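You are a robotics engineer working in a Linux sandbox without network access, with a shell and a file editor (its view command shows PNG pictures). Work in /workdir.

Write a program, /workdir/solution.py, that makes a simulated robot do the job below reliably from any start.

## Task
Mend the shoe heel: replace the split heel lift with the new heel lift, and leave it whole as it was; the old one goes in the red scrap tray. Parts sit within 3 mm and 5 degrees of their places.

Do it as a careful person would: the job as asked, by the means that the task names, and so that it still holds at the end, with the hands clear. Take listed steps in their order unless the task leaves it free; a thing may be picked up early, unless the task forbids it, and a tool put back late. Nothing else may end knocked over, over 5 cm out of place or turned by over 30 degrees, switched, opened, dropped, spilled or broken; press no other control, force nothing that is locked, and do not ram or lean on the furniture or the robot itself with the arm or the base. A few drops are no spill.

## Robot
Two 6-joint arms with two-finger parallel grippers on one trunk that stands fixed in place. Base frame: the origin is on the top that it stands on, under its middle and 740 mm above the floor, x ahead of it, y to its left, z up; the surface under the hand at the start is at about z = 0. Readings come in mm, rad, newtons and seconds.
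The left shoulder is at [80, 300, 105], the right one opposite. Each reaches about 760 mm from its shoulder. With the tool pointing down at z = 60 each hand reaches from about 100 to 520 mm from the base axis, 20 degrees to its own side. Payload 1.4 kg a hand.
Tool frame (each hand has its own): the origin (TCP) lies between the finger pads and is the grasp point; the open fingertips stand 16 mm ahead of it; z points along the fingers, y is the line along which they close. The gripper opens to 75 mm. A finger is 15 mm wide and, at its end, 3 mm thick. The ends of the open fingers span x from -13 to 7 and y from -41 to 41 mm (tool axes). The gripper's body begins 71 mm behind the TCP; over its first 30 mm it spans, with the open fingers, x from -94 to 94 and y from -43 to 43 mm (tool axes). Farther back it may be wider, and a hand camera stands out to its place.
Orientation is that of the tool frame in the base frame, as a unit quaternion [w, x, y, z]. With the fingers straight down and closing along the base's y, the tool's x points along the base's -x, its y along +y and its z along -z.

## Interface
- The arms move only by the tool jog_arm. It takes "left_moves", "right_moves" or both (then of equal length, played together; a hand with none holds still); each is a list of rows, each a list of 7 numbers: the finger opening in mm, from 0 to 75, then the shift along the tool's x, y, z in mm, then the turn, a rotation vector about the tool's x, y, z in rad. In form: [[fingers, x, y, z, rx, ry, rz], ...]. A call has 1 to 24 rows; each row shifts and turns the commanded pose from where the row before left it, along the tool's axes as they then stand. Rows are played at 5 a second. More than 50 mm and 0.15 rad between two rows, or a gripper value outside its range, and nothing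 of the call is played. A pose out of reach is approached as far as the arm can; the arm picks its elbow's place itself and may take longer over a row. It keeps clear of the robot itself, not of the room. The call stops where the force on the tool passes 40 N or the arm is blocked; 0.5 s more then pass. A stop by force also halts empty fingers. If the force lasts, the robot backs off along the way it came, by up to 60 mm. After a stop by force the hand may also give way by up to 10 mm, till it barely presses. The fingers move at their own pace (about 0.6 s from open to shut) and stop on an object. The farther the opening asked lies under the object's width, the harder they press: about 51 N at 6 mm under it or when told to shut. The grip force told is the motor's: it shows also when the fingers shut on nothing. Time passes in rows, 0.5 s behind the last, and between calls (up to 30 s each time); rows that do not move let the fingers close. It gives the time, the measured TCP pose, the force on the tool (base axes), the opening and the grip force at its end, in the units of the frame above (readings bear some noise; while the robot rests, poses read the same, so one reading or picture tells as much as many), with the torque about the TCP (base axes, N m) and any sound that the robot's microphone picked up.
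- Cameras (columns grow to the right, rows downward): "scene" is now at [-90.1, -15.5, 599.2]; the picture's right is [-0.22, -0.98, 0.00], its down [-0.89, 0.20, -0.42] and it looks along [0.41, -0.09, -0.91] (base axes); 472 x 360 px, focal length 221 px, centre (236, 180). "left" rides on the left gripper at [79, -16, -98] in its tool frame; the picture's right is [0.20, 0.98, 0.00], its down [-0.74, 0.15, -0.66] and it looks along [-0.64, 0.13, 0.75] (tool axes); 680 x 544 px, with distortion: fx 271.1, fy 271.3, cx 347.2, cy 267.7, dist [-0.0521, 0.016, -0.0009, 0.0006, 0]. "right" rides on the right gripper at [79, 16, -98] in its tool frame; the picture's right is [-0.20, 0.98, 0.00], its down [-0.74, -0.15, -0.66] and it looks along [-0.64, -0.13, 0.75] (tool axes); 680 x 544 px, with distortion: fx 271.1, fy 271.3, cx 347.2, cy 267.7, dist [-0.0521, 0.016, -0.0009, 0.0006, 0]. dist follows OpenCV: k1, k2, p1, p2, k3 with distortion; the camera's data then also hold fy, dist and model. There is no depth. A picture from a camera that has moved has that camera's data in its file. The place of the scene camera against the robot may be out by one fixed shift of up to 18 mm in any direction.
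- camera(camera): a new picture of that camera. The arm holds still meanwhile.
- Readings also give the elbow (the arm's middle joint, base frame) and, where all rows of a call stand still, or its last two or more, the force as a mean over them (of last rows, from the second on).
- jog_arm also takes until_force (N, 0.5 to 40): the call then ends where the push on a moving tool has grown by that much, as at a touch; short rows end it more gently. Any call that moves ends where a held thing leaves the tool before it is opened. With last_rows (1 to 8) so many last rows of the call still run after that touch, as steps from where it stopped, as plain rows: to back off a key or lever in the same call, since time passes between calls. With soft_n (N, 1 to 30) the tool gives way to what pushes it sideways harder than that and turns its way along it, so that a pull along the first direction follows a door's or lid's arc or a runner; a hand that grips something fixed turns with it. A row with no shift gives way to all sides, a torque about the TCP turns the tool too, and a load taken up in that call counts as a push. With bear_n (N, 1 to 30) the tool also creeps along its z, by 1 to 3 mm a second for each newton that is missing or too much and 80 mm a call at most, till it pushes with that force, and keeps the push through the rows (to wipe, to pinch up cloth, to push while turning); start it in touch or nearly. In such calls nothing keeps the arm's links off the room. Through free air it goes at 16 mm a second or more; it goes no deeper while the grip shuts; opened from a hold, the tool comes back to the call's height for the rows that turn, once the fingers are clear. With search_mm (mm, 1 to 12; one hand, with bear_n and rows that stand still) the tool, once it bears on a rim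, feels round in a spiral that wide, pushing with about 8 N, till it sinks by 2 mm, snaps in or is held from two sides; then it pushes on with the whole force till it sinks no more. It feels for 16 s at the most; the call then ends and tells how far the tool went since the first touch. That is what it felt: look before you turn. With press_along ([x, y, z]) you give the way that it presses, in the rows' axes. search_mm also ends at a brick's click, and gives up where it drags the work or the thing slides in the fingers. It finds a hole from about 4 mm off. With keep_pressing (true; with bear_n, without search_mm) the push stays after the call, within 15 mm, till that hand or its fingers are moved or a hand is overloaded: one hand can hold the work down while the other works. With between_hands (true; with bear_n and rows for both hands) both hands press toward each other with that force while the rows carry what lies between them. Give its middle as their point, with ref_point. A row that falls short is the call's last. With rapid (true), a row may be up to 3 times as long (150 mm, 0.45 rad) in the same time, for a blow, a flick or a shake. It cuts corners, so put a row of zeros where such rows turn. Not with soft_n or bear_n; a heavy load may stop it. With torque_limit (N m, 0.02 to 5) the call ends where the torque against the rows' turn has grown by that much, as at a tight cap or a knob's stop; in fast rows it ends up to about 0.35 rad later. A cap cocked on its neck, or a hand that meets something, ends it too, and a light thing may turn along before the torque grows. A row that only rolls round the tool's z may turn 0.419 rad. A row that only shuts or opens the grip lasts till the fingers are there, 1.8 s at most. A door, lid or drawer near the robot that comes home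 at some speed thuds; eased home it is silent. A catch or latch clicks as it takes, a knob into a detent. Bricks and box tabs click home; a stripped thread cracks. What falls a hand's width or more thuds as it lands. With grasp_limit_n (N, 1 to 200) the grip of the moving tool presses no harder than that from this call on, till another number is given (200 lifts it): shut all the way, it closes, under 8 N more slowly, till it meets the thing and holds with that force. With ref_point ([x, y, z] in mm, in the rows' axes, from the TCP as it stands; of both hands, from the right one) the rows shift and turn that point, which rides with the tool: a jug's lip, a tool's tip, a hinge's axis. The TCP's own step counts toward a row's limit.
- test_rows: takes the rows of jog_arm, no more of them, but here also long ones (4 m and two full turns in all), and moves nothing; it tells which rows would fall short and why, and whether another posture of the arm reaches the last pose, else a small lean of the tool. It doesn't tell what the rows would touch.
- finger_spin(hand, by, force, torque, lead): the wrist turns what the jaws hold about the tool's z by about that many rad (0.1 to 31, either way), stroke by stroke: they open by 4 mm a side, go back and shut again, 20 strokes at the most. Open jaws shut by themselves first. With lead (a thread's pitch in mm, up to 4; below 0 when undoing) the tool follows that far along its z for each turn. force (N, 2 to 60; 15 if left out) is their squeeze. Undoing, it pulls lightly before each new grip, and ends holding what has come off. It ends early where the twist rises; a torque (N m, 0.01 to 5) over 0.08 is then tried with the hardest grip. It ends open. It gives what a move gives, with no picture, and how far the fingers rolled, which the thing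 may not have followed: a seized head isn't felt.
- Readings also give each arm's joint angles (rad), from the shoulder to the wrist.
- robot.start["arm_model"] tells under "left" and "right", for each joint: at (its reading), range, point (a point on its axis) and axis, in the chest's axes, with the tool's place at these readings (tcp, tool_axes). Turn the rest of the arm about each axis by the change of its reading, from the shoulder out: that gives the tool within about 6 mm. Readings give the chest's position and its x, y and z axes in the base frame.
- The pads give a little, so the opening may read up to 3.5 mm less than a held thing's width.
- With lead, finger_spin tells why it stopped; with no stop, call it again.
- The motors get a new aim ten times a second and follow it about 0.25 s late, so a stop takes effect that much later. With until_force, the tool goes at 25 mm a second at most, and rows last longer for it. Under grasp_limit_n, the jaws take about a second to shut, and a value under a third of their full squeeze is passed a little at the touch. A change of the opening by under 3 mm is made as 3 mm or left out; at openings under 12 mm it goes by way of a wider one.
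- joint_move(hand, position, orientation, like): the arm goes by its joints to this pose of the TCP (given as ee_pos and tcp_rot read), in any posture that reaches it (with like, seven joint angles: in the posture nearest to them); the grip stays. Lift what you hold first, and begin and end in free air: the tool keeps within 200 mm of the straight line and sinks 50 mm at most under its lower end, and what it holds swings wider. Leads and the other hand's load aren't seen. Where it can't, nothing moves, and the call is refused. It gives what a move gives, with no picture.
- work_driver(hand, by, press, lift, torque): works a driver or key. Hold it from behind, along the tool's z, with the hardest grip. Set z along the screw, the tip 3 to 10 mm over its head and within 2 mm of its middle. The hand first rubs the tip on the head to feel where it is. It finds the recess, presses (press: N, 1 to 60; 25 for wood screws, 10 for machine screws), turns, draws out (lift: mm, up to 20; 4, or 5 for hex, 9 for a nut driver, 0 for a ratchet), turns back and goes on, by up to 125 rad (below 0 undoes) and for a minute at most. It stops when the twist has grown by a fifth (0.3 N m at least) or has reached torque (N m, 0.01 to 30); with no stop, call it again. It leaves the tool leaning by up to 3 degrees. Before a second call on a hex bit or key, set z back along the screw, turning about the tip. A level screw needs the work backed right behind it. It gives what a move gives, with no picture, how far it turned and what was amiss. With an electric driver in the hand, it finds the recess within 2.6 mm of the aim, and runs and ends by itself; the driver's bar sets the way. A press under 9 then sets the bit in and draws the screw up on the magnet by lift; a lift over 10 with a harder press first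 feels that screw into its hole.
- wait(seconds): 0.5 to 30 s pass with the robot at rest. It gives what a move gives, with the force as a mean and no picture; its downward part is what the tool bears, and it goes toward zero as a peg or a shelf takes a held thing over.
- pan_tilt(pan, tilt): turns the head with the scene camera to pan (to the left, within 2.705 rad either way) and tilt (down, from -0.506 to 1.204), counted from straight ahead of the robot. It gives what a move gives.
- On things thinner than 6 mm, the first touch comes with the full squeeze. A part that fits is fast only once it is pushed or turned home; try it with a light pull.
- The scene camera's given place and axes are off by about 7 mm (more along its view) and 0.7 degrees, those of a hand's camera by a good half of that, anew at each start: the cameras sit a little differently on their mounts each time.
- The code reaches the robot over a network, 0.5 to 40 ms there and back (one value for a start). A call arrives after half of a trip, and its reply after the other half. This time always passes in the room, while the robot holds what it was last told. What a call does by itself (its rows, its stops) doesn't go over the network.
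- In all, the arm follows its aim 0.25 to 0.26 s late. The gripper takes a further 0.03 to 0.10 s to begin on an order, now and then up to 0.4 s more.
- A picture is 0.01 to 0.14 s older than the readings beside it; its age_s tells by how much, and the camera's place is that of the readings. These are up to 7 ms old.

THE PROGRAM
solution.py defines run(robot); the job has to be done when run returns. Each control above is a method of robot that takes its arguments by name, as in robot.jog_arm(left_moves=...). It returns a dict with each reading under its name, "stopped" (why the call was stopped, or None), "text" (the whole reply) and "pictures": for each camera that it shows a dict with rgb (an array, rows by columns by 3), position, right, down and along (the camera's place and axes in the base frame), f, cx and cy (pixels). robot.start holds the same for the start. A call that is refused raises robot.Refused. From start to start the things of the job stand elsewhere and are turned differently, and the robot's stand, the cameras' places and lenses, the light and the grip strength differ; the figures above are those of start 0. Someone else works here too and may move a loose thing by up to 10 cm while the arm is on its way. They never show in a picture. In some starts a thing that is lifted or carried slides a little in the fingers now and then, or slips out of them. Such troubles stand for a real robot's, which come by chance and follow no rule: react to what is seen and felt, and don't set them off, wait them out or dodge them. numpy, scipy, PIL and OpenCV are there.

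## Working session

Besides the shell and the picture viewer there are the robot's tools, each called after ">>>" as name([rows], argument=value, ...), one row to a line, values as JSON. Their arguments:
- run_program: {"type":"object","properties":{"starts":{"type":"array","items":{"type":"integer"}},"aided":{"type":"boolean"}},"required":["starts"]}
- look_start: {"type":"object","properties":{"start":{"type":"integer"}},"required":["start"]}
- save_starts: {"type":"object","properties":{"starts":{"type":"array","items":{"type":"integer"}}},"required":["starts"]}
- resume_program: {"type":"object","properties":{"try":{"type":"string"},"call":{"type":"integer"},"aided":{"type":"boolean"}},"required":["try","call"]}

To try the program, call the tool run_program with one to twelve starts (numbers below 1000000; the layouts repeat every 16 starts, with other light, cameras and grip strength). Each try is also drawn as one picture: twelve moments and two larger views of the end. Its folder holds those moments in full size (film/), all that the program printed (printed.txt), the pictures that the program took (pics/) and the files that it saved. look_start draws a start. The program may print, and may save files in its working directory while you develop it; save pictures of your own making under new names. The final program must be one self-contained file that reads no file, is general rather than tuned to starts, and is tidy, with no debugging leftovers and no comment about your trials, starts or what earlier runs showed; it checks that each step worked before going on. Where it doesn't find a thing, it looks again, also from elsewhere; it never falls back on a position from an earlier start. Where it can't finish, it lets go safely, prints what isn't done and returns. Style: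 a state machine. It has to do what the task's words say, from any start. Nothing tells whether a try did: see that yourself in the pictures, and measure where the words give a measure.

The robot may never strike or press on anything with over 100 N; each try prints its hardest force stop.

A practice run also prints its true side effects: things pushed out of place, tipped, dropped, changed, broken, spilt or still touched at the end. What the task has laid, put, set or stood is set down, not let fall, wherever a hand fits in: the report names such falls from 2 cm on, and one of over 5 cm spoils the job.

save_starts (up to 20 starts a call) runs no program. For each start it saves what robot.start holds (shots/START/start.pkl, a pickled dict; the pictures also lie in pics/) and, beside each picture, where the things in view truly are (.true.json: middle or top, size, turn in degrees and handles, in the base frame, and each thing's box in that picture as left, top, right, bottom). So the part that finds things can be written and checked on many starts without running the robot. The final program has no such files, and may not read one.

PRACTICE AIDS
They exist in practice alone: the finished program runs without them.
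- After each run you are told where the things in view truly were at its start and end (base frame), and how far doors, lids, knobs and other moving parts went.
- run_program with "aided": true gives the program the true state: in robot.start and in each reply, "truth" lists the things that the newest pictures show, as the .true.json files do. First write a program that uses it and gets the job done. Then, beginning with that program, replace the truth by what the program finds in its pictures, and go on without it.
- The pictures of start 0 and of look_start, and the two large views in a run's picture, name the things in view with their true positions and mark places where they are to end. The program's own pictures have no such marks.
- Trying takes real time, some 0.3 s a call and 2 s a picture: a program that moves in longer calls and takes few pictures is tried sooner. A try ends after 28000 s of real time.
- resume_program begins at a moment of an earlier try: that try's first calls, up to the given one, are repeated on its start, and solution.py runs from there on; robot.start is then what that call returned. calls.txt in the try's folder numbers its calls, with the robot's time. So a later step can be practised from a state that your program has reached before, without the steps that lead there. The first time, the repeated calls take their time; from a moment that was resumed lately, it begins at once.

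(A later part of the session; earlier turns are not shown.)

```bash
cd /workdir && cat src/g_job.py
```

```text
# ---------------------------------------------------------------- the job

WORKPLACE = np.array([280.0, 0.0, 0.0])
HEAD_VIEWS = [((0.3, 1.15), (-0.3, 1.15)), ((0.45, 1.05), (-0.1, 1.05)), ((0.15, 1.2), (-0.55, 1.1))]
CLOSE_VIEW, WIDE_VIEW = (200, 260), (270, 230)  # distances of a hand camera from what it looks at
SLANTS = (0, 70, -70, 100, -100)  # degrees by which it turns aside in one search after another
ENOUGH_ROOM, STROKE, MOST_GRIPS, MOST_STROKES = 10.0, 70.0, 3, 3
OVER_PINS = frame([0.8, 0.3, PIN_TOP + 2.5])
MOST_REPEATS, MOST_STEPS = 5, 120  # of one and the same failure, and of steps in all

Grip = namedtuple('Grip', 'merit room hand turn pose')
Stroke = namedtuple('Stroke', 'merit hand pose way')


def best_way(ways):
    return max(ways, key=lambda way: way.merit, default=None)


class Job:
    """The state machine: each state does one step, checks it and returns the next state."""

    def __init__(self, robot):
        self.robot, self.world = robot, World()
        self.left, self.right = self.hands = [Hand(robot, side, self.world) for side in ('left', 'right')]
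        self.pressed = self.clicked = False
        self.shove = None  # the stroke that topples a part which stands on its edge
        self.tried, self.strokes = Counter(), Counter()  # the grips and the strokes since a part was last picked up
        self.searches = 0  # and the searches that came to nothing
        self.head_views = cycle(HEAD_VIEWS)

    def run(self):
        state, steps, failures = self.survey, 0, Counter()
        while state and steps < MOST_STEPS and max(failures.values(), default=0) < MOST_REPEATS:
            steps += 1
            try:
                state = state()
            except (Trouble, self.robot.Refused) as trouble:
                print(f'{state.__name__}: {trouble}')
                failures[str(trouble)] += 1
                state = self.recover
        if state:
            self.give_up()

    # ---- what is to be done

    def holder(self):
        return next((hand for hand in self.hands if hand.held), None)

    def owner(self, part):
        """The hand that brings a part to where it belongs."""
        return self.right if part == SPLIT else self.left

    def due(self):
        """The part whose turn it is."""
        stack = self.world.stack
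        if stack != MENDED[:len(stack)]:
            return stack[-1]
        if not self.world.scrapped:
            return SPLIT
        return MENDED[len(stack)] if len(stack) < len(MENDED) else None

    def wanted(self):
        """The part to deal with now: one that is lost, one that has fallen in the way, or the one that is due."""
        world, due = self.world, self.due()
        in_the_way = [part for part in world.lying if world.on_shoe(part) or world.covers(part, due)]
        return [*world.lost, *in_the_way, due][0]

    def use(self, hand):
        for other in self.hands:
            if other is not hand:
                other.rest()
        return hand

    def seat_for(self, hand, layer):
        return hand.stand @ frame(Z * height_of(self.world.stack[:layer]))

    def tray_pose(self, hand, in_hand):
        """A pose for the old lift in the tray at which the hand can hold it, or None."""
        points = gripper_points(hand.side, SPLIT.width)
        way = hand.chain.bearing(self.world.tray[:3, 3]) + np.pi - heading(inverse(in_hand))
        for turn in np.array([0, 45, -45, 90, -90]) * DEG:
            pose = frame(self.world.tray[:3, 3] + Z * TRAY_FLOOR, Z * (way + turn)) @ frame(-centre_of(SPLIT) * X)
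            if hand.room_at(pose @ inverse(in_hand), points) > 10:
                return pose
        return None

    def can_deliver(self, hand, part, in_hand, spare=0.0):
        """Whether a hand that holds a part like this can put it where it belongs."""
        if part == SPLIT:
            return self.tray_pose(hand, in_hand) is not None
        grip = inverse(in_hand)
        if part == self.world.upturned:
            return size(gap(grip, turning_grip()), 8, 8 * DEG) < 1
        return (hand is self.left and finger_room(in_hand) > -1 and -5 * DEG < np.arcsin(grip[0, 2]) < 32 * DEG
                and abs(wrapped(heading(grip) - np.pi)) < 20 * DEG
                and all(hand.chain.solve(raised(hand.stand @ grip, height)) is not None
                        for height in (0, PIN_TOP + 18 + spare)))

    def grips_for(self, hand, part, pose, direct=False):
        """Ways to grip a lying part, the best first: room round the hand counts, and not having to regrip."""
        points, grips = gripper_points(hand.side, WIDE), []
        turns, pitches = ((0,), (15, 20, 25)) if direct else ((0, 180, 90, -90), (15, 20, 10, 25, 5, 30, 0, -10, -20))
        ways = [(turn, pitch, grip_on(part, turn * DEG, pitch * DEG)) for turn, pitch in product(turns, pitches)]
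        for turn, pitch, grip in ways + [(0, -25, turning_grip())] * (part == self.world.upturned):
            room = hand.room_at(pose @ grip, points, part)
            if room > 2:
                delivers = room > ENOUGH_ROOM and self.can_deliver(hand, part, inverse(grip), 15)
                merit = min(room, 14) + 7 * delivers + 5 * (hand is self.owner(part)) - 0.1 * abs(pitch - 15)
                merit -= 2 * (turn % 180 != 0) + 5 * self.tried[hand.side, turn]
                if delivers or not direct:
                    grips.append(Grip(merit, room, hand, turn, grip))
        return sorted(grips, key=lambda grip: -grip.merit)

    def strokes_for(self, part, tracks):
        """Ways to move the shut fingers along tracks, each a start and a direction, that lead into the open."""
        blocks = self.left.obstacles(part)
        for start, way in tracks:
            rooms = [clearance((start + share * STROKE * way) * (X + Y) + 3 * Z, blocks) for share in (0, 0.3, 0.6, 1)]
            if min(rooms[1:]) < min(rooms[0] + 5, 35):
                continue
            openness = min(clearance(start + STROKE * way + 60 * Z, blocks), 100)
            for hand, turn, pitch in product(self.hands, np.arange(-120, 121, 30) * DEG, (-20, -5, 10, 25)):
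                points = gripper_points(hand.side, 0.0)
                tool = touch_on(start, hand.chain.bearing(start) + turn, pitch * DEG)
                room = hand.room_at(tool, points, part)
                if room > 5 and hand.room_at(frame(STROKE * way) @ tool, points, part) > 5:
                    strain = 0.05 * abs(pitch - 10) + abs(turn) + 0.03 * np.linalg.norm(start - hand.chain.foot)
                    yield Stroke(min(room, 20) + 0.3 * openness - strain, hand, tool, way)

    def scene_shots(self):
        """Head pictures of the left and the right side with the arms out of the way, each time from another angle."""
        for hand in self.hands:
            hand.rest()
        shots = []
        for pan, dip in next(self.head_views):
            self.robot.pan_tilt(pan=pan, tilt=dip)
            shots.append(Shot(self.robot.camera(camera='scene')['pictures']['scene']))
        return shots

    # ---- states

    def survey(self):
        """Find the stand, the tray, the new lift and what stands round them."""
        for hand in self.hands:
            if not hand.calibrate(self.robot.start['pictures'][hand.side]):
                hand.rest()
                hand.calibrate(self.robot.camera(camera=hand.side)['pictures'][hand.side])
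            if not hand.resting:
                hand.glide(hand.around(280, hand.chain.bearing(hand.tool[:3, 3]), 185, 15 * DEG), 30)
        shots = self.scene_shots()
        stands = [(sight_stand(shot, WORN, WORKPLACE, 400, True), shot) for shot in shots]
        stands = [level(shot.pose @ fit.pose, SEAT_Z) for fit, shot in stands if scores(fit, 0.82)]
        tray = sight_tray(shots[::-1], WORKPLACE, 600)
        if not stands or tray is None:
            raise Trouble('the shoe or the tray is not in sight')
        self.left.stand = self.right.stand = stands[0]
        self.world.tray = tray
        far_left, far_right = (TopView(shot, WORKPLACE + [250, 0, z], 600, 5) for shot, z in zip(shots, (0, 45)))
        self.world.fixed += filter(None, [far_left.leaflet(), far_right.loafers()])
        found = sight_parts(shots[0], NEW, WORKPLACE, 450, True)
        if found and found[0][0] > 0.9:
            self.world.lying[NEW] = found[0][1]
        return self.choose

    def choose(self):
        hand, part = self.holder(), self.wanted()
        if self.world.tray is None:
            return self.survey
        if hand:
            if hand.held != part or not self.can_deliver(hand, part, hand.in_hand):
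                return self.park
            return self.scrap if part == SPLIT else self.turn_over if part == self.world.upturned else self.put_on
        if part is None:
            return self.finish if self.clicked else self.take_off if self.pressed else self.press_home
        if part in self.world.stack:
            return self.take_off
        return self.pick_up if part in self.world.lying else self.search

    def take_off(self):
        """Grip the top part of the heel by its sides and draw it off the pins."""
        stack = self.world.stack
        part, layer = stack[-1], len(stack) - 1
        hand = self.use(self.owner(part))
        turn = 0.0 if hand is self.left else np.pi
        grips = [grip_on(part, turn, pitch * DEG, STACK_GRIP_ROOM[part]) for pitch in (15, 18, 21, 24, 27, 30)]
        grip = next((grip for grip in grips
                     if hand.chain.solve(raised(self.seat_for(hand, layer) @ grip, 50)) is not None), grips[-1])

        def goal(**how):
            self.check_heel(hand, **how)
            return self.seat_for(hand, layer) @ grip

        hand.grip(WIDE)
        hand.travel(hand.over(self.seat_for(hand, layer) @ grip, 195))
        hand.glide(raised(goal(least=0.75, whole=True, search=True), 22))
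        self.home_in(hand, goal, [3.0, 2.0, 1.3])
        hand.at_heel = hand.chain.offset, hand.stand
        hand.close_on(part, self.seat_for(hand, layer))
        start = hand.tool
        clear = PIN_TOP - height_of(stack[:layer]) + 8
        for pull in (clear + 8, clear + 30, clear + 55):
            hand.glide(hand.above(start, pull), 6, free=False)
            if hand.tool[2, 3] - start[2, 3] > clear:
                break
        else:
            raise Trouble(f'the {part.name} does not come off')
        stack.pop()
        self.pressed = self.clicked = False
        hand.glide(hand.over(start, 190))
        self.check_heel(hand)
        return self.choose

    def check_heel(self, hand, **how):
        if not hand.see_stand(hand.look(), self.world.stack, **how):
            raise Trouble('the heel does not look as it should')

    def home_in(self, hand, goal, within):
        """Come down on a goal that is measured anew each time, until the hand is close enough to it."""
        target = goal()
        for attempt in range(8):
            hand.approach(target)
            target = goal()
            miss = np.abs((hand.tool - target)[:3, 3] @ hand.stand[:3, :3]) / within
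            if max(*miss, size(gap(hand.tool, target), 9, 2 * DEG)) < 1 + max(attempt - 2, 0) * 0.25:
                return
        raise Trouble('the hand does not get close enough')

    def bare_places(self, hand, radius, bearings):
        """Places on the table with nothing near them, as a hand's camera finds them, the roomiest first."""
        for bearing in np.array(bearings) * DEG * hand.outward:
            hand.travel(hand.around(radius, bearing, 185, 15 * DEG))
            view = TopView(hand.look(), hand.tool[:3, 3] * [1, 1, 0], 200, 2.0)
            room, places = view.room()[::6, ::6].ravel(), view.places[::6, ::6].reshape(-1, 3)
            merit = np.minimum(room, 62) - 0.05 * np.linalg.norm(places - hand.tool[:3, 3] * [1, 1, 0], axis=1)
            yield from [places[k] for k in np.argsort(-merit) if room[k] > 50][:40]

    def park(self):
        """Set the held part down on bare table, turned so that it can be taken from there to where it belongs."""
        hand = self.use(self.holder())
        part, owner = hand.held, self.owner(hand.held)
        radius, bearings = (280, (65, 95, 35, 0, -30)) if hand is owner else (340, (-45, -70, -25))
        for place in self.bare_places(hand, radius, bearings):
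            for turn in np.array([0, 30, -30, 60, -60, 90, -90]) * DEG:
                pose = frame(place, Z * (owner.chain.bearing(place) + turn))
                if (hand.room_at(pose @ inverse(hand.in_hand), gripper_points(hand.side, WIDE)) > 20
                        and self.grips_for(owner, part, pose, direct=True)):
                    hand.lower(pose)
                    hand.let_go()
                    return self.choose
        raise Trouble(f'there is no room to set the {part.name} down')

    def turn_over(self):
        """Stand the upturned tip on its round edge and lay it over on to its holes."""
        hand = self.use(self.holder())
        for place in self.bare_places(hand, 380, (65, 95, 35, 0, -30)):
            way = frame(place, Z * hand.chain.bearing(place))
            pose = way @ frame([30, 0, TIP.length - FRONT], -Y * 82 * DEG)
            if hand.room_at(pose @ inverse(hand.in_hand), gripper_points(hand.side, WIDE)) > 20:
                hand.lower(pose)
                hand.swing_over(-way[:3, 0])
                self.world.lying[TIP] = way @ frame(-25 * X)
                return self.choose
        raise Trouble('there is no room to turn the tip over')

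    def scrap(self):
        """Lay the split lift in the tray."""
        hand = self.use(self.holder())
        for attempt in range(3):
            above = hand.over(self.tray_pose(hand, hand.in_hand) @ inverse(hand.in_hand), 170)
            hand.travel(above)
            tray = sight_tray([hand.look()], self.world.tray[:3, 3], 260)
            if tray is None:
                tray = sight_tray(self.scene_shots()[::-1], WORKPLACE, 600)
                self.world.tray = self.world.tray if tray is None else tray
                raise Trouble('the tray is not where it was')
            moved, self.world.tray = np.linalg.norm(tray[:3, 3] - self.world.tray[:3, 3]), tray
            if not self.can_deliver(hand, SPLIT, hand.in_hand):
                return self.choose
            if moved < 25:
                break
        hand.lower(self.tray_pose(hand, hand.in_hand))
        hand.let_go(SPLIT.width + 10)
        hand.glide(hand.over(hand.tool, 130))
        hand.grip(WIDE)
        self.confirm(hand, hand.look(), SPLIT)
        if not self.world.accept_scrap():
            raise Trouble('the split lift does not lie flat in the tray')
        return self.choose

    def note(self, hand, shot, part, pose):
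        """Take note of where a picture shows a part, on the pins or lying loose, and of the tray if it is near."""
        world, tray = self.world, sight_tray([shot], pose[:3, 3], 200)
        world.lost.pop(part, None)
        if tray is not None and np.linalg.norm((tray - pose)[:2, 3]) < 90:
            world.tray = tray
        if size(gap(self.seat_for(hand, len(world.stack)), pose), 4, 7 * DEG) < 1:
            world.stack.append(part)
        else:
            world.lying[part] = pose

    def confirm(self, hand, shot, part):
        """Check that a part lies where the hand has left it; if not, it is lost."""
        seen = hand.see_part(shot, part, self.world.doubt(part))
        if seen is None:
            raise Trouble(f'the {part.name} is not where it was put')
        self.note(hand, shot, part, seen)

    def leads(self, part):
        """Likely places for a part: on the shoe, where it was last, where the head sees it, and beside the shoe."""
        stand, last = self.left.stand, self.world.lost.get(part)
        upon = carry(stand, [[0, 0, PIN_TOP - 6], [0, 0, height_of(self.world.stack)], [75, 0, 0], [150, 0, 25]])
        beside = carry(raised(stand, -SEAT_Z), [[20, 90, 0], [-70, 70, 0], [140, 90, 0], [20, -90, 0], [-90, 0, 0]])
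        near = [] if last is None else [last * (X + Y) + 90 * way for way in (0 * X, X, -X, Y, -Y)]
        if last is not None:
            yield from (place for place in upon if np.linalg.norm((place - last)[:2]) < 60)
            yield near[0]
        found = [(score, pose[:3, 3]) for shot in self.scene_shots()
                 for score, pose in sight_parts(shot, part, WORKPLACE, 500, True)
                 if clearance(pose[:3, 3], self.world.fixed) > 35]
        found.sort(key=lambda pair: -pair[0])
        clear = [place for score, place in found if score > 0.9][:2]
        vague = [place for score, place in found if 0.75 < score <= 0.9][:3]
        yield from (*clear, *near, *beside, *vague, *upon)

    def search(self):
        """Look for the wanted part, lying or on its edge: first at likely places, then all round."""
        part = self.wanted()
        hands = sorted(self.hands, key=lambda hand: hand is not self.owner(part))
        all_round = [hand.around(radius, hand.outward * bearing * DEG, 0, 0)[:3, 3]
                     for hand, radius, bearing in product(hands, (220, 380), (-60, -20, 20, 60, 100))]
        for places, distances in ((self.leads(part), CLOSE_VIEW), (all_round, WIDE_VIEW)):
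            views = self.track_down(part, places, distances)
            if part in self.world.lying or part in self.world.stack:
                return self.choose
            tracks = [(pose[:3, 3] + 12 * Z - 28 * way, way) for pose in find_standing(views, part)
                      for way in (pose[:3, 0], -pose[:3, 0])]
            self.shove = best_way(self.strokes_for(part, tracks))
            if self.shove and self.strokes['topple'] < MOST_STROKES:
                return self.topple
        self.searches += 1
        raise Trouble(f'the {part.name} is nowhere to be seen')

    def track_down(self, part, places, distances=CLOSE_VIEW):
        """Look at places, and closer at what resembles a part there, until it is found; gives the views taken."""
        views = []
        for lead in places:
            pending = [lead]
            while pending:
                place = pending.pop(0)
                if any(np.linalg.norm((place - other) / [40, 40, 10]) < 1 for other, _ in views):
                    continue
                hand, shot = self.inspect(part, place, distances if place is lead else CLOSE_VIEW)
                views.append((place, shot))
                for pose in sight_any(shot, part, place) if shot else ():
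                    if not self.world.is_vacant(pose) or hand.is_top_of_heel(shot, part, pose):
                        continue
                    if np.linalg.norm((pose[:3, 3] - place)[:2]) < 45:
                        self.note(hand, shot, part, pose)
                        if part == TIP:
                            self.world.upturned = TIP if shows_holes(shot, TIP, pose) else None
                        return views
                    pending.append(pose[:3, 3])
        return views

    def inspect(self, part, place, distances):
        """The handier hand that can see a place, and its picture."""
        def detour(hand):
            return np.linalg.norm(place - hand.chain.foot) - 150 * (hand is self.owner(part))

        for hand in sorted(self.hands, key=detour):
            try:
                viewpoint = hand.viewpoint(place, distances, SLANTS[self.searches % len(SLANTS)])
                self.use(hand).travel(viewpoint)
            except NoWay:
                continue
            except Trouble as trouble:
                print(f'inspect: {trouble}')
                self.recover()
                continue
            shot = hand.look()
            hand.see_stand(shot, self.world.stack, least=0.84, whole=True)
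            return hand, shot
        return None, None

    def locate(self, hand, part):
        """Measure anew where a part lies that the hand is coming down on."""
        shot, last = hand.look(), self.world.lying[part]
        pose = hand.see_part(shot, part, last)
        if pose is None:
            found = [pose for score, pose in sight_parts(shot, part, last[:3, 3], 50) if score > part.clarity]
            if not found or size(gap(found[0], last), 30, 15 * DEG) > 1:
                raise Trouble(f'the {part.name} is not where it was')
            pose = found[0]
        self.world.lying[part] = pose
        return pose

    def pick_up(self):
        """Look at the wanted part where it lies, and grip it."""
        part, lying = self.wanted(), self.world.lying
        self.track_down(part, [self.world.doubt(part)[:3, 3]])
        if part not in lying:
            return self.choose
        grip = best_way(grip for hand in self.hands for grip in self.grips_for(hand, part, lying[part]))
        cramped = grip is None or grip.room < ENOUGH_ROOM or sum(self.tried.values()) >= MOST_GRIPS
        if cramped and part == SPLIT and self.world.accept_scrap():
            return self.choose
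        if cramped and not self.world.on_shoe(part) and self.strokes['drag'] < MOST_STROKES:
            return self.draw_out
        if grip is None:
            raise Trouble(f'no hand can get at the {part.name}')
        hand = self.use(grip.hand)
        self.tried[hand.side, grip.turn] += 1
        hand.travel(hand.above(lying[part] @ grip.pose, 48))
        hand.glide(raised(self.locate(hand, part) @ grip.pose, 18))
        self.home_in(hand, lambda: self.locate(hand, part) @ grip.pose, [2.5, 2.5, 2.0])
        hand.close_on(part, lying[part])
        self.tried, self.strokes, self.searches = Counter(), Counter(), 0
        del lying[part]
        hand.glide(hand.above(hand.tool, 40))
        hand.look()
        return self.choose

    def draw_out(self):
        """Lay the shut fingers on a part that lies too cramped for a grip, and drag it into the open."""
        part, lying = self.wanted(), self.world.lying
        top = carry(lying[part], centre_of(part) + Z * part.height / 2)
        _, shot = self.inspect(part, top, WIDE_VIEW)
        tracks = [(top + 12 * turn[:3, 0], turn[:3, 0]) for turn in LYING[::2]]
        stroke = best_way(stroke._replace(merit=stroke.merit + bare_room(shot, top + 80 * stroke.way))
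                          for stroke in self.strokes_for(part, tracks))
        self.strokes['drag'] += 1 if stroke else MOST_STROKES
        if stroke:
            hand, touch = self.use(stroke.hand), inverse(lying[part]) @ stroke.pose
            hand.grip(0.0)
            hand.travel(raised(stroke.pose, 45))
            hand.approach(raised(self.locate(hand, part) @ touch, 6))
            hand.touch_down(20)
            hand.bear_down([stroke.way * STROKE / 12] * 12, 5)
            hand.withdraw(130)
            lying[part] = frame(STROKE * stroke.way) @ lying[part]
            self.tried.clear()
        return self.choose

    def topple(self):
        """Push over a part that stands on its edge, with the shut fingers high on its face."""
        part, hand, start, way = self.wanted(), self.use(self.shove.hand), self.shove.pose, self.shove.way
        self.strokes['topple'] += 1
        self.world.lost[part] = start[:3, 3] + 60 * way
        hand.grip(0.0)
        hand.travel(raised(start, 45))
        hand.glide(start)
        hand.glide(frame(STROKE * way) @ start, 6)
        hand.withdraw(130)
        return self.choose

    def over_heel(self, hand, place):
        """Bring the left hand high over the heel, where it knows its way from taking the parts off."""
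        hand.chain.offset, hand.stand = hand.at_heel
        self.use(hand).travel(hand.over(hand.stand @ place, 195))
        self.check_heel(hand)

    def put_on(self):
        """Bring the held part's holes over the pins and push it down on to the stack."""
        hand, stack = self.left, self.world.stack
        part = hand.held

        def goal():
            self.check_heel(hand)
            return hand.stand @ OVER_PINS @ inverse(hand.in_hand)

        def height():
            hand.see_stand(hand.look(measure=False), stack)
            return gap(hand.stand, hand.tool @ hand.in_hand)[2]

        self.over_heel(hand, inverse(hand.in_hand))
        if not self.can_deliver(hand, part, hand.in_hand):
            return self.choose
        self.home_in(hand, goal, [1.0, 1.0, 1.8])
        hand.sounds = ''
        hand.push_down(12, 1.5)
        above = height()
        if above > ON_PINS:
            hand.bear_down(np.zeros((2, 3)), 10, search_mm=4)
            above = height()
        if above <= ON_PINS:
            hand.push_down(max(above - height_of(stack), 0) + 8)
            above = height()
        if above > ON_PINS:
            raise Trouble(f'the {part.name} missed the pins')
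        if above > height_of(stack) + 2.5:
            hand.press(15)
        self.clicked = part == TIP and 'snap' in hand.sounds
        hand.let_go()
        shot = hand.look()
        hand.see_stand(shot, stack + [part])
        self.confirm(hand, shot, part)
        return self.choose

    def press_home(self):
        """Press on the middle of the tip with shut fingers until it clicks."""
        hand, touch = self.left, touch_on(Z * (height_of(MENDED) + 8), 0.0, 15 * DEG)

        def goal():
            self.check_heel(hand)
            return hand.stand @ touch

        self.over_heel(hand, touch)
        self.home_in(hand, goal, [2.0, 1.5, 3.0])
        hand.grip(0.0)
        hand.sounds = ''
        hand.touch_down(20)
        hand.press(32)
        self.pressed, self.clicked = True, 'snap' in hand.sounds
        hand.withdraw(195)
        if not self.clicked:
            raise Trouble('the tip did not click')
        return self.choose

    def recover(self):
        """Get the hands up and free after a step that failed."""
        for hand in self.hands:
            if not hand.resting:
                hand.relax()
                if hand.held in self.world.stack:
                    hand.held = None
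                if not hand.held:
                    hand.grip(WIDE)
                hand.glide(hand.over(hand.tool, min(hand.tool[2, 3] + 45, 195)), free=False)
        return self.choose

    def finish(self):
        """Look the heel over once more and take the hands away."""
        self.over_heel(self.left, grip_on(TIP, 0.0, 15 * DEG))
        for hand in self.hands:
            hand.rest()
        print('The heel is mended and the split lift lies in the tray.')

    def give_up(self):
        """Set down what is held, take the hands away and tell what is left to do."""
        for step in (self.recover, self.park, self.lay_down, self.recover, self.left.rest, self.right.rest):
            if self.holder() or step not in (self.park, self.lay_down):
                with suppress(Trouble, self.robot.Refused):
                    step()
        stack = self.world.stack
        done = {'take the split lift off the heel': SPLIT not in stack,
                'lay the split lift in the tray': self.world.scrapped,
                **{f'put the {part.name} on': stack[:k + 1] == MENDED[:k + 1] for k, part in enumerate(MENDED)},
                'press the tip home': self.clicked, 'check the mended heel': False}
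        print('Not done: ' + '; '.join(step for step, is_done in done.items() if not is_done) + '.')

    def lay_down(self):
        """Lower what is held just where the hand is, and let go."""
        hand = self.holder()
        hand.touch_down(250)
        hand.let_go()


def run(robot):
    Job(robot).run()
```

```bash
cd /workdir && cat src/e_arm.py src/b_model.py
```

```text
# ---------------------------------------------------------------- the arms

# For each joint: a run that gets it moving against its friction, and a step too small to be worth making.
RUN_UP = np.array([0.012, 0.016, 0.016, 0.02, 0.025, 0.03])
DEAD_STEP = np.array([0.001, 0.001, 0.001, 0.002, 0.002, 0.004])


class Trouble(Exception):
    """A step did not work out."""


class NoWay(Trouble):
    """A move cannot be made, and nothing has moved."""


class Chain:
    """The six joints of one arm."""

    def __init__(self, start, side):
        model = start['arm_model'][side]
        chest = frame_of_axes(start['chest position'], *start['chest axes'])
        self.used = [k for k, axis in enumerate(model['axis']) if np.any(axis)]
        self.home = np.array(model['at'])[self.used]
        self.stops = np.array(model['range'])[self.used].T
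        self.offset = np.zeros(6)  # how far the joints truly are from what their motors read
        self.points = carry(chest, model['point'])[self.used]
        self.axes = unit(np.array(model['axis'])[self.used]) @ chest[:3, :3].T
        self.tool = chest @ frame_of_axes(model['tcp'], *model['tool_axes'])
        self.foot = self.points[0] * [1, 1, 0]

    def forward(self, joints):
        """The tool's pose, and how it shifts and turns with each joint."""
        pose, axes, points = np.eye(4), [], []
        for axis, point, angle in zip(self.axes, self.points, joints - self.home):
            axes.append(pose[:3, :3] @ axis)
            points.append(carry(pose, point))
            link = frame(turn=axis * angle)
            link[:3, 3] = point - link[:3, :3] @ point
            pose = pose @ link
        pose = pose @ self.tool
        return pose, np.vstack([np.cross(axes, pose[:3, 3] - np.array(points)).T, np.array(axes).T])

    def pose(self, joints):
        return self.forward(joints)[0]

    def bearing(self, place):
        return np.arctan2(place[1] - self.foot[1], place[0] - self.foot[0])

    def seed(self, goal):
        """The usual posture, swung toward a goal and rolled to its heading."""
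        joints = self.home.copy()
        joints[0] += (self.bearing(goal[:3, 3]) - self.bearing(self.tool[:3, 3])) * self.axes[0, 2]
        pose, rates = self.forward(joints)
        joints[5] += wrapped(heading(goal) - heading(pose)) * np.sign(rates[5, 5])
        return joints

    def limits(self, margin):
        return self.stops + self.offset + [[margin], [-margin]]

    def miss(self, joints, goal, lever):
        """How far a posture leaves the tool from a goal, a turn counted by a lever, and the rates of that."""
        pose, rates = self.forward(joints)
        weight = np.repeat([1.0, lever], 3)
        return weight * np.r_[pose[:3, 3] - goal[:3, 3], turn_of(pose @ inverse(goal))], rates * weight[:, None]

    def solve(self, goal, joints=None, margin=0.04):
        """Joint angles for a pose that keep a margin from their limits, or None."""
        joints = self.seed(goal) if joints is None else joints
        for _ in range(25):
            error, rates = self.miss(joints, goal, 200.0)
            if np.abs(error).max() < 0.01:
                return joints if (joints == np.clip(joints, *self.limits(margin))).all() else None
            step = np.linalg.solve(rates.T @ rates + 25 * np.eye(6), rates.T @ error)
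            joints = joints - step * min(1, 0.4 / np.abs(step).max())
        return None

    def nearest(self, goal, joints=None, margin=0.04):
        """Joint angles for a pose; where the limits forbid it, for its place and as much of its turn as they allow."""
        exact = self.solve(goal, joints, margin)
        if exact is not None:
            return exact
        start = np.clip(self.seed(goal) if joints is None else joints, *self.limits(margin + 0.01))
        return least_squares(lambda angles: self.miss(angles, goal, 20.0)[0], start,
                             lambda angles: self.miss(angles, goal, 20.0)[1], self.limits(margin + 0.005)).x


class Arm:
    """One arm, with what is known of how far friction lets its joints trail."""

    def __init__(self, robot, side):
        self.robot, self.side = robot, side
        self.chain = Chain(robot.start, side)
        self.lag = np.outer([-1, 1], [0.006, 0.02, 0.017, 0.02, 0.016, 0.014])
        self.fingers = WIDE
        self.aim = None
        self.sounds = ''
        self.reply = robot.start

    def reading(self, name):
        return np.array(self.reply[f'{self.side}_{name}'], float)

    @property
    def motors(self):
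        return self.reading('joint angles')[self.chain.used]

    @property
    def joints(self):
        return self.motors + self.chain.offset

    @property
    def tool(self):
        return self.chain.pose(self.joints)

    def push(self):
        """How hard the tool presses on things; what the joints' friction adds is a few newtons."""
        return np.linalg.norm(self.reading('mean force' if f'{self.side}_mean force' in self.reply else 'ft_force'))

    def trim(self, seen, height):
        """Correct the joints' offsets by a thing that is seen at a pose but lies level at a known height."""
        tool, rates = self.chain.forward(self.joints)
        rise = rates[2] + np.cross(rates[3:].T, seen[:3, 3] - tool[:3, 3])[:, 2]
        doubt = np.array([1.5, 0.4 * DEG, 0.4 * DEG])
        rates = np.vstack([rise, rates[3:5]]) / doubt[:, None]
        error = np.r_[height - seen[2, 3], np.cross(seen[:3, 2], Z)[:2]] / doubt
        firmness = np.diag((np.array([1, 0.7, 1, 2, 2, 1]) * DEG) ** -2)
        self.chain.offset = self.chain.offset + np.linalg.solve(rates.T @ rates + firmness, rates.T @ error)

    def relax(self):
        """Aim the motors at where they are, which ends any push and makes the commanded pose known."""
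        aim = self.chain.pose(self.motors + self.lag.mean(axis=0))
        x, y, z, w = Rotation.from_matrix(aim[:3, :3]).as_quat().tolist()
        self.reply = self.robot.joint_move(hand=self.side, position=aim[:3, 3].tolist(), orientation=[w, x, y, z],
                                           like=self.reading('joint angles').tolist())
        self.aim = aim

    def send(self, steps, **options):
        rows = [[float(self.fingers), *map(float, step)] for step in steps]
        self.reply = self.robot.jog_arm(**{f'{self.side}_moves': rows}, **options)
        self.sounds += str(self.reply.get('heard') or '')

    def jog(self, steps):
        self.send(steps)
        if self.reply['stopped'] or 'out of reach' in self.reply['text']:
            self.aim = None
            raise Trouble(f"the {self.side} hand stopped: {self.reply['stopped'] or 'out of reach'}")

    def command(self, postures, stride):
        """Lead the motors' aim through postures and let the joints come to rest."""
        if self.aim is None:
            self.relax()
        steps, start = [], self.chain.solve(self.aim, self.motors, -1)
        for posture in postures:
            ends = [self.chain.pose(start + share * (posture - start)) for share in np.linspace(0, 1, 9)]
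            longest = max(size(gap(a, b), stride, 0.14) for a, b in zip(ends, ends[1:]))
            for share in np.linspace(0, 1, int(8.2 * longest) + 2)[1:]:
                pose = self.chain.pose(start + share * (posture - start))
                steps.append(gap(self.aim, pose))
                self.aim = pose
            start = posture
        steps += [np.zeros(6)] * 2
        for first in range(0, len(steps), 24):
            self.jog(steps[first:first + 24])

    def follow(self, postures, stride=40.0, free=True):
        """Go through postures, aiming each joint ahead by as much as it trails. A move in free air tells how much."""
        aims, last, was = [], self.joints, np.zeros(6)
        for posture in postures:
            run = posture - last
            way = np.sign(run) * (np.abs(run) > DEAD_STEP)
            lead = self.lag.mean(axis=0) + way * (self.lag[1] - self.lag[0]) / 2 - self.chain.offset
            if (way != was).any() and np.abs(run).max() > 0.05:
                aims.append(last + run * 0.025 / np.abs(run).max() + lead)
            aims.append(posture + lead)
            last, was = posture, way
        self.command(np.clip(aims, *(self.chain.stops + [[0.005], [-0.005]])), stride)
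        if not free:
            return
        if size(gap(self.tool, self.chain.pose(last)), 6, 3 * DEG) > 1:
            self.aim = None
            if self.push() > 10:
                raise Trouble(f'the {self.side} hand met something')
        for row, moved in zip(self.lag, (run < -0.5 * RUN_UP, run > 0.5 * RUN_UP)):
            row[moved] += 0.5 * np.clip(last - self.joints, -0.015, 0.015)[moved]
        self.lag = np.clip(self.lag, [[-0.045], [-0.01]], [[0.01], [0.045]])

    def posture(self, goal, joints=None):
        joints = self.chain.nearest(goal, self.joints if joints is None else joints, 0.0)
        if size(gap(self.chain.pose(joints), goal), 3, 8 * DEG) > 1:
            raise NoWay(f'the {self.side} hand cannot reach')
        return joints

    def line(self, start, goal, stride):
        """Postures along the straight way from a posture to a pose."""
        origin, postures = self.chain.pose(start), [start]
        step = gap(origin, goal)
        for share in np.linspace(0, 1, int(size(step, stride, 0.12)) + 2)[1:]:
            postures.append(self.posture(origin @ frame(share * step[:3], share * step[3:]), postures[-1]))
        return postures[1:]

    def glide(self, goal, stride=15.0, free=True):
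        self.follow(self.line(self.joints, goal, stride), stride + 20, free)

    def approach(self, goal):
        """Come down on a pose with a run-up in every joint: friction spoils smaller steps."""
        end = self.posture(goal)
        run = self.posture(raised(goal, 12)) - end
        self.follow([end + np.where(run > -DEAD_STEP, 1, -1) * np.maximum(np.abs(run), RUN_UP), end])

    def ease(self):
        """End a push where the hand stands."""
        self.follow([self.joints], free=False)

    def grip(self, opening):
        self.fingers = opening
        self.jog(np.zeros((3, 6)))
# ---------------------------------------------------------------- shapes (millimetres)
# A part's origin is on its underside between its holes; x runs to its straight front, z up.
# The stand's origin is on the heel seat between the pins, with the same axes.
# A tint is brightness, red over green and green over blue, as logarithms against the table's wood;
# a part has a lowest and a highest one. Its clarity is the least score with which its outline shows.
# An edge point is a row: place, tangent, expected colour step outward (zero: any), rounding radius.

Block = namedtuple('Block', 'pose low high rounding')
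Part = namedtuple('Part', 'name length width height holes clarity tint')
TIP = Part('rubber heel tip', 56.2, 54.0, 11.5, False, 0.85, ((-2.4, -0.36, -0.48), (-0.45, -0.05, -0.14)))
SOUND = Part('sound heel lift', 57.5, 56.0, 12.0, True, 0.78, ((-1.0, 0.08, -0.12), (0.15, 0.45, 0.36)))
SPLIT = Part('split heel lift', 58.0, 58.0, 12.0, True, 0.85, ((-0.9, -0.34, -0.42), (0.35, -0.08, -0.14)))
NEW = Part('new heel lift', 58.0, 58.0, 12.0, True, 0.81, ((-0.1, -0.3, -0.17), (0.75, 0.1, 0.2)))
SEAT = Part('heel seat', 59.2, 60.2, 5.3, False, 0.0, ((-2.6, -0.5, -0.6), (0.2, 0.7, 0.4)))
WORN, MENDED = [SPLIT, SOUND, TIP], [NEW, SOUND, TIP]

FRONT = 27.1
PIN_X, PIN_RADIUS, PIN_TOP, HOLE_RADIUS = 12.0, 2.0, 31.0, 2.6
SEAT_Z, ON_PINS = 102.0, 26.4
PLATE_BACK, PLATE_FRONT, PLATE_HALF, PLATE_HEIGHT, PLATE_ROUNDING = -41.2, 98.9, 60.0, 10.2, 3.8
BOLTS, BOLT_RADIUS, BOLT_HEIGHT = [(x, y) for x in (-28.3, 85.8) for y in (-47.1, 47.1)], 4.7, 13.3
TRAY_HALF, TRAY_WALL, TRAY_HEIGHT, TRAY_FLOOR = (70.0, 65.0), 8.0, 30.0, 4.0

# Where the cameras are meant to sit on the tools, and the outline that each sees of its two
# fingers: from the outer base over the tip to the inner base, y counted outward from the pad.
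MOUNTS = {'left': frame([78.6, -16.4, -98.1], [-0.5994, -0.4875, 1.304]),
          'right': frame([78.6, 16.4, -98.1], [-0.5146, -0.6329, 1.6899])}
FINGERS = np.array([[[6.5, 24.5, -51.6], [6.4, 7.5, -10.7], [6.6, 2.4, 16.9],
                     [6.3, -0.2, 16.0], [-7.8, -0.2, 15.3], [-34.0, 0.4, -23.8]],
                    [[9.2, 20.0, -48.0], [9.0, 5.9, -13.5], [8.2, 1.9, 14.4],
                     [6.6, 0.0, 15.5], [-5.1, 0.2, 15.6], [-36.3, 0.2, -25.2]]])
FINGER_LENGTH, FINGER_HALF, PAD_GIVE = 16.0, 6.5, 0.9
# Cuts through a finger, which flares into a long fin: z, least x, greatest x, thickness.
FINGER_SECTIONS = [(16, -7, 7, 2.5), (-11, -26, 9, 7.5), (-32, -42, 9, 17), (-45, -62, 10, 22),
                   (-54, -88, 12, 25), (-71, -88, 12, 25)]
WIDE = 75.0
# How far above a part's underside the fingertips grip it: on the table, and on the heel.
LOOSE_GRIP_ROOM, STACK_GRIP_ROOM = 1.8, {TIP: 3.0, SOUND: 3.0, SPLIT: 4.5}

ANY = np.zeros(3)
DARK_INSIDE = unit(np.ones(3))
GREY_ON_WOOD = unit(np.array([1.0, 0.45, 0.0]))


def height_of(stack):
    return sum(part.height for part in stack)


def centre_of(part):
    return np.array([FRONT - part.length / 2, 0, part.height / 2])


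def heel_shape(part):
    """Points and outward normals round a heel lift."""
    half = part.width / 2
    centre = FRONT - part.length + half
    across, along = np.linspace(-0.92, 0.92, 14) * half, np.linspace(centre + 2, FRONT - 2, 7)
    angle = np.linspace(92, 268, 24) * DEG
    rays = np.c_[np.cos(angle), np.sin(angle)]
    flat = np.vstack([np.c_[np.full(14, FRONT), across], np.c_[along[::-1], np.full(7, half)],
                      rays * half + [centre, 0], np.c_[along, np.full(7, -half)]])
    return flat, np.vstack([np.tile([1, 0], (14, 1)), np.tile([0, 1], (7, 1)), rays, np.tile([0, -1], (7, 1))])


def ring_shape(x, y, radius):
    angle = np.arange(8) * 45 * DEG
    rays = np.c_[np.cos(angle), np.sin(angle)]
    return rays * radius + [x, y], rays


def box_shape(back, front, half, count=16, corner=7):
    along = np.linspace(back + corner, front - corner, count)
    across, one = np.linspace(corner - half, half - corner, count), np.ones(count)
    flat = np.vstack([np.c_[front * one, across], np.c_[along, half * one],
                      np.c_[back * one, across], np.c_[along, -half * one]])
    return flat, np.repeat([[1, 0], [0, 1], [-1, 0], [0, -1]], count, axis=0)


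def facing(shape, eye):
    flat, normals = shape
    return (unit(eye[:2] - flat) * normals).sum(axis=1)


def edge_rows(shape, height, step=ANY, radius=0.0):
    """Edge points along a level outline."""
    flat, normals = shape
    one = np.ones(len(flat))
    return np.c_[flat, height * one, -normals[:, 1], normals[:, 0], 0 * one, np.outer(one, step), radius * one]


def solid_of(shape, bottom, top, pose=np.eye(4)):
    """The planes (normal, distance) round an upright prism."""
    flat, normals = shape
    planes = np.vstack([np.c_[normals, np.zeros(len(flat)), (flat * normals).sum(axis=1)],
                        [0, 0, 1, top], [0, 0, -1, -bottom]])
    normals = planes[:, :3] @ pose[:3, :3].T
    return np.c_[normals, planes[:, 3] + normals @ pose[:3, 3]]


def part_model(part, holes=True, squash=np.eye(3)):
    """A loose part: its upper rim, its holes and the near side of its lower rim."""
    shape = heel_shape(part)

    def model(eye):
        edges = [edge_rows(shape, part.height), edge_rows(shape, 0.0)[facing(shape, eye) > 0.3]]
        if part.holes and holes:
            edges += [edge_rows(ring_shape(x, 0, HOLE_RADIUS), part.height, DARK_INSIDE) for x in (-PIN_X, PIN_X)]
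        edges = np.vstack(edges)
        edges[:, 0:3] = edges[:, 0:3] @ squash
        return edges, []
    return model


def stand_model(stack):
    """The stand's plate and bolts, the heel seat, the parts stacked on it and the pins."""
    round_ = PLATE_ROUNDING
    plate = box_shape(PLATE_BACK + round_, PLATE_FRONT - round_, PLATE_HALF - round_)
    seat = heel_shape(SEAT)

    def model(eye):
        near, side = facing(plate, eye) > 0, facing(seat, eye)
        edges = [edge_rows(plate, round_ - SEAT_Z, GREY_ON_WOOD, round_)[near],
                 edge_rows(plate, PLATE_HEIGHT - round_ - SEAT_Z, GREY_ON_WOOD, round_)[~near],
                 edge_rows(seat, -SEAT.height, 0.5 * DARK_INSIDE)[side > 0.1]]
        edges += [edge_rows(ring_shape(x, y, BOLT_RADIUS), BOLT_HEIGHT - SEAT_Z, -DARK_INSIDE) for x, y in BOLTS]
        hiding = [solid_of(box_shape(-36.0, 250.0, 37.0, 2), -75.0, -SEAT.height - 0.5),
                  solid_of(seat, -SEAT.height, 0.0)]
        for k, part in enumerate(stack):
            shape, bottom = heel_shape(part), height_of(stack[:k])
            edges.append(edge_rows(shape, bottom)[facing(shape, eye) > 0.2])
            hiding.append(solid_of(shape, bottom, bottom + part.height))
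        if stack:
            edges.append(edge_rows(heel_shape(stack[-1]), height_of(stack)))
        else:
            edges.append(edge_rows(seat, 0.0, 0.5 * DARK_INSIDE)[side < -0.05])
        edges += [[x, 0, z, 0, 0, way, *ANY, PIN_RADIUS] for z in np.arange(height_of(stack) + 2, PIN_TOP - 6, 2.5)
                  for x in (-PIN_X, PIN_X) for way in (-1, 1)]
        return np.vstack(edges), hiding
    return model


def finger_outlines(hand, opening):
    """Each finger's side of the tool and its outline."""
    sides = (-1, 1) if hand == 'left' else (1, -1)
    return [(side, (outline + Y * opening / 2) * [1, side, 1]) for side, outline in zip(sides, FINGERS)]


def finger_model(hand, opening):
    edges = [[*(a + share * (b - a)), *(unit(b - a) * side), *DARK_INSIDE, 0]
             for side, outline in finger_outlines(hand, opening)
             for a, b, count in zip(outline, outline[1:], (12, 8, 2, 3, 14))
             for share in (np.arange(count) + 0.7) / (count + 0.4)]
    return lambda eye: (np.array(edges), [])


def corners_of(low, high):
    return np.array([[x, y, z] for x in (low[0], high[0]) for y in (low[1], high[1]) for z in (low[2], high[2])], float)


def outline_of(part):
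    """Points round the lower and the upper rim of a part."""
    flat = heel_shape(part)[0]
    return np.vstack([np.c_[flat, np.full(len(flat), height)] for height in (0.0, part.height)])


def gripper_points(hand, opening):
    """Points on the fingers, the gripper's body and its camera."""
    sections = [[[x, y + opening / 2, z] for x in np.linspace(front, back, 5) for y in (0, thickness)]
                for z, front, back, thickness in FINGER_SECTIONS]
    finger = np.vstack([*sections, *((np.array(a) + b) / 2 for a, b in zip(sections, sections[1:]))])
    body = [[x, y, z] for x in np.linspace(-94, 8, 5) for y in (-43, -15, 15, 43) for z in (-71, -101, -140)]
    camera = MOUNTS[hand][:3, 3] + corners_of((-16, -16, -26), (16, 16, 6))
    return np.vstack([finger, finger * [1, -1, 1], body, camera, camera[::2] - 35 * X])


def shoe_blocks(stand):
    """The plate, less the room that fingertips can do without, and the shoe from heel to toe."""
    return [Block(stand, (PLATE_BACK + 5, 5 - PLATE_HALF, -SEAT_Z), (PLATE_FRONT - 5, PLATE_HALF - 5, 5 - SEAT_Z), 0.0),
            Block(stand, (-2, 0, 15 - SEAT_Z), (45, 0, 0), 36.0),
            Block(stand, (45, -32, -62), (85, 32, 15), 6.0),
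            Block(stand, (125, 0, -45), (180, 0, 36), 50.0)]


def heel_blocks(stand, stack):
    """The pins and the stack."""
    return [Block(stand, (-PIN_X, 0, 0), (PIN_X, 0, PIN_TOP - 3), 4.0),
            Block(stand, (-20, -19, 0), (FRONT - 8, 19, height_of(stack)), 10.0)]


def tray_blocks(tray):
    """The tray's four walls."""
    x, y = np.array(TRAY_HALF) - TRAY_WALL / 2
    ends = [((-x, -y), (x, -y)), ((-x, y), (x, y)), ((-x, -y), (-x, y)), ((x, -y), (x, y))]
    return [Block(tray, (*a, 0), (*b, TRAY_HEIGHT - 5), 0.0) for a, b in ends]


def clearance(points, blocks):
    """The least distance of points from blocks that are rounded in plan."""
    distances = [np.inf]
    for block in blocks:
        local = carry(inverse(block.pose), points).reshape(-1, 3)
        x, y, z = np.maximum(block.low - local, local - block.high).T
        distances.append(corner_distance(corner_distance(x, y) - block.rounding, z).min())
    return min(distances)


def corner_distance(a, b):
    return np.hypot(np.maximum(a, 0), np.maximum(b, 0)) + np.minimum(np.maximum(a, b), 0)


def finger_room(in_hand):
    """How far above the underside of a held part the fingers end."""
    return carry(inverse(in_hand), [[x, 0, FINGER_LENGTH] for x in (-FINGER_HALF, FINGER_HALF)])[:, 2].min()


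def grip_on(part, turn, pitch, room=LOOSE_GRIP_ROOM):
    """The tool's pose on a part: across its sides near the pins, or from its front to its back."""
    x = 6.0 if abs(np.cos(turn)) > 0.5 else centre_of(part)[0]
    tips = [x, 0, room + FINGER_HALF * abs(np.sin(pitch))]
    return pointing_down(tips, turn, pitch) @ frame(-Z * FINGER_LENGTH)


def turning_grip():
    """A grip on the tip that leans back, so that tilting the hand forward stands the tip on its round edge."""
    return frame(12 * X) @ grip_on(TIP, 0.0, -25 * DEG)


def touch_on(place, way, pitch):
    """The tool's pose with the lowest corner of its shut fingers on a place."""
    return pointing_down(place, way, pitch) @ frame([-FINGER_HALF * np.sign(pitch), 0, -FINGER_LENGTH])
```

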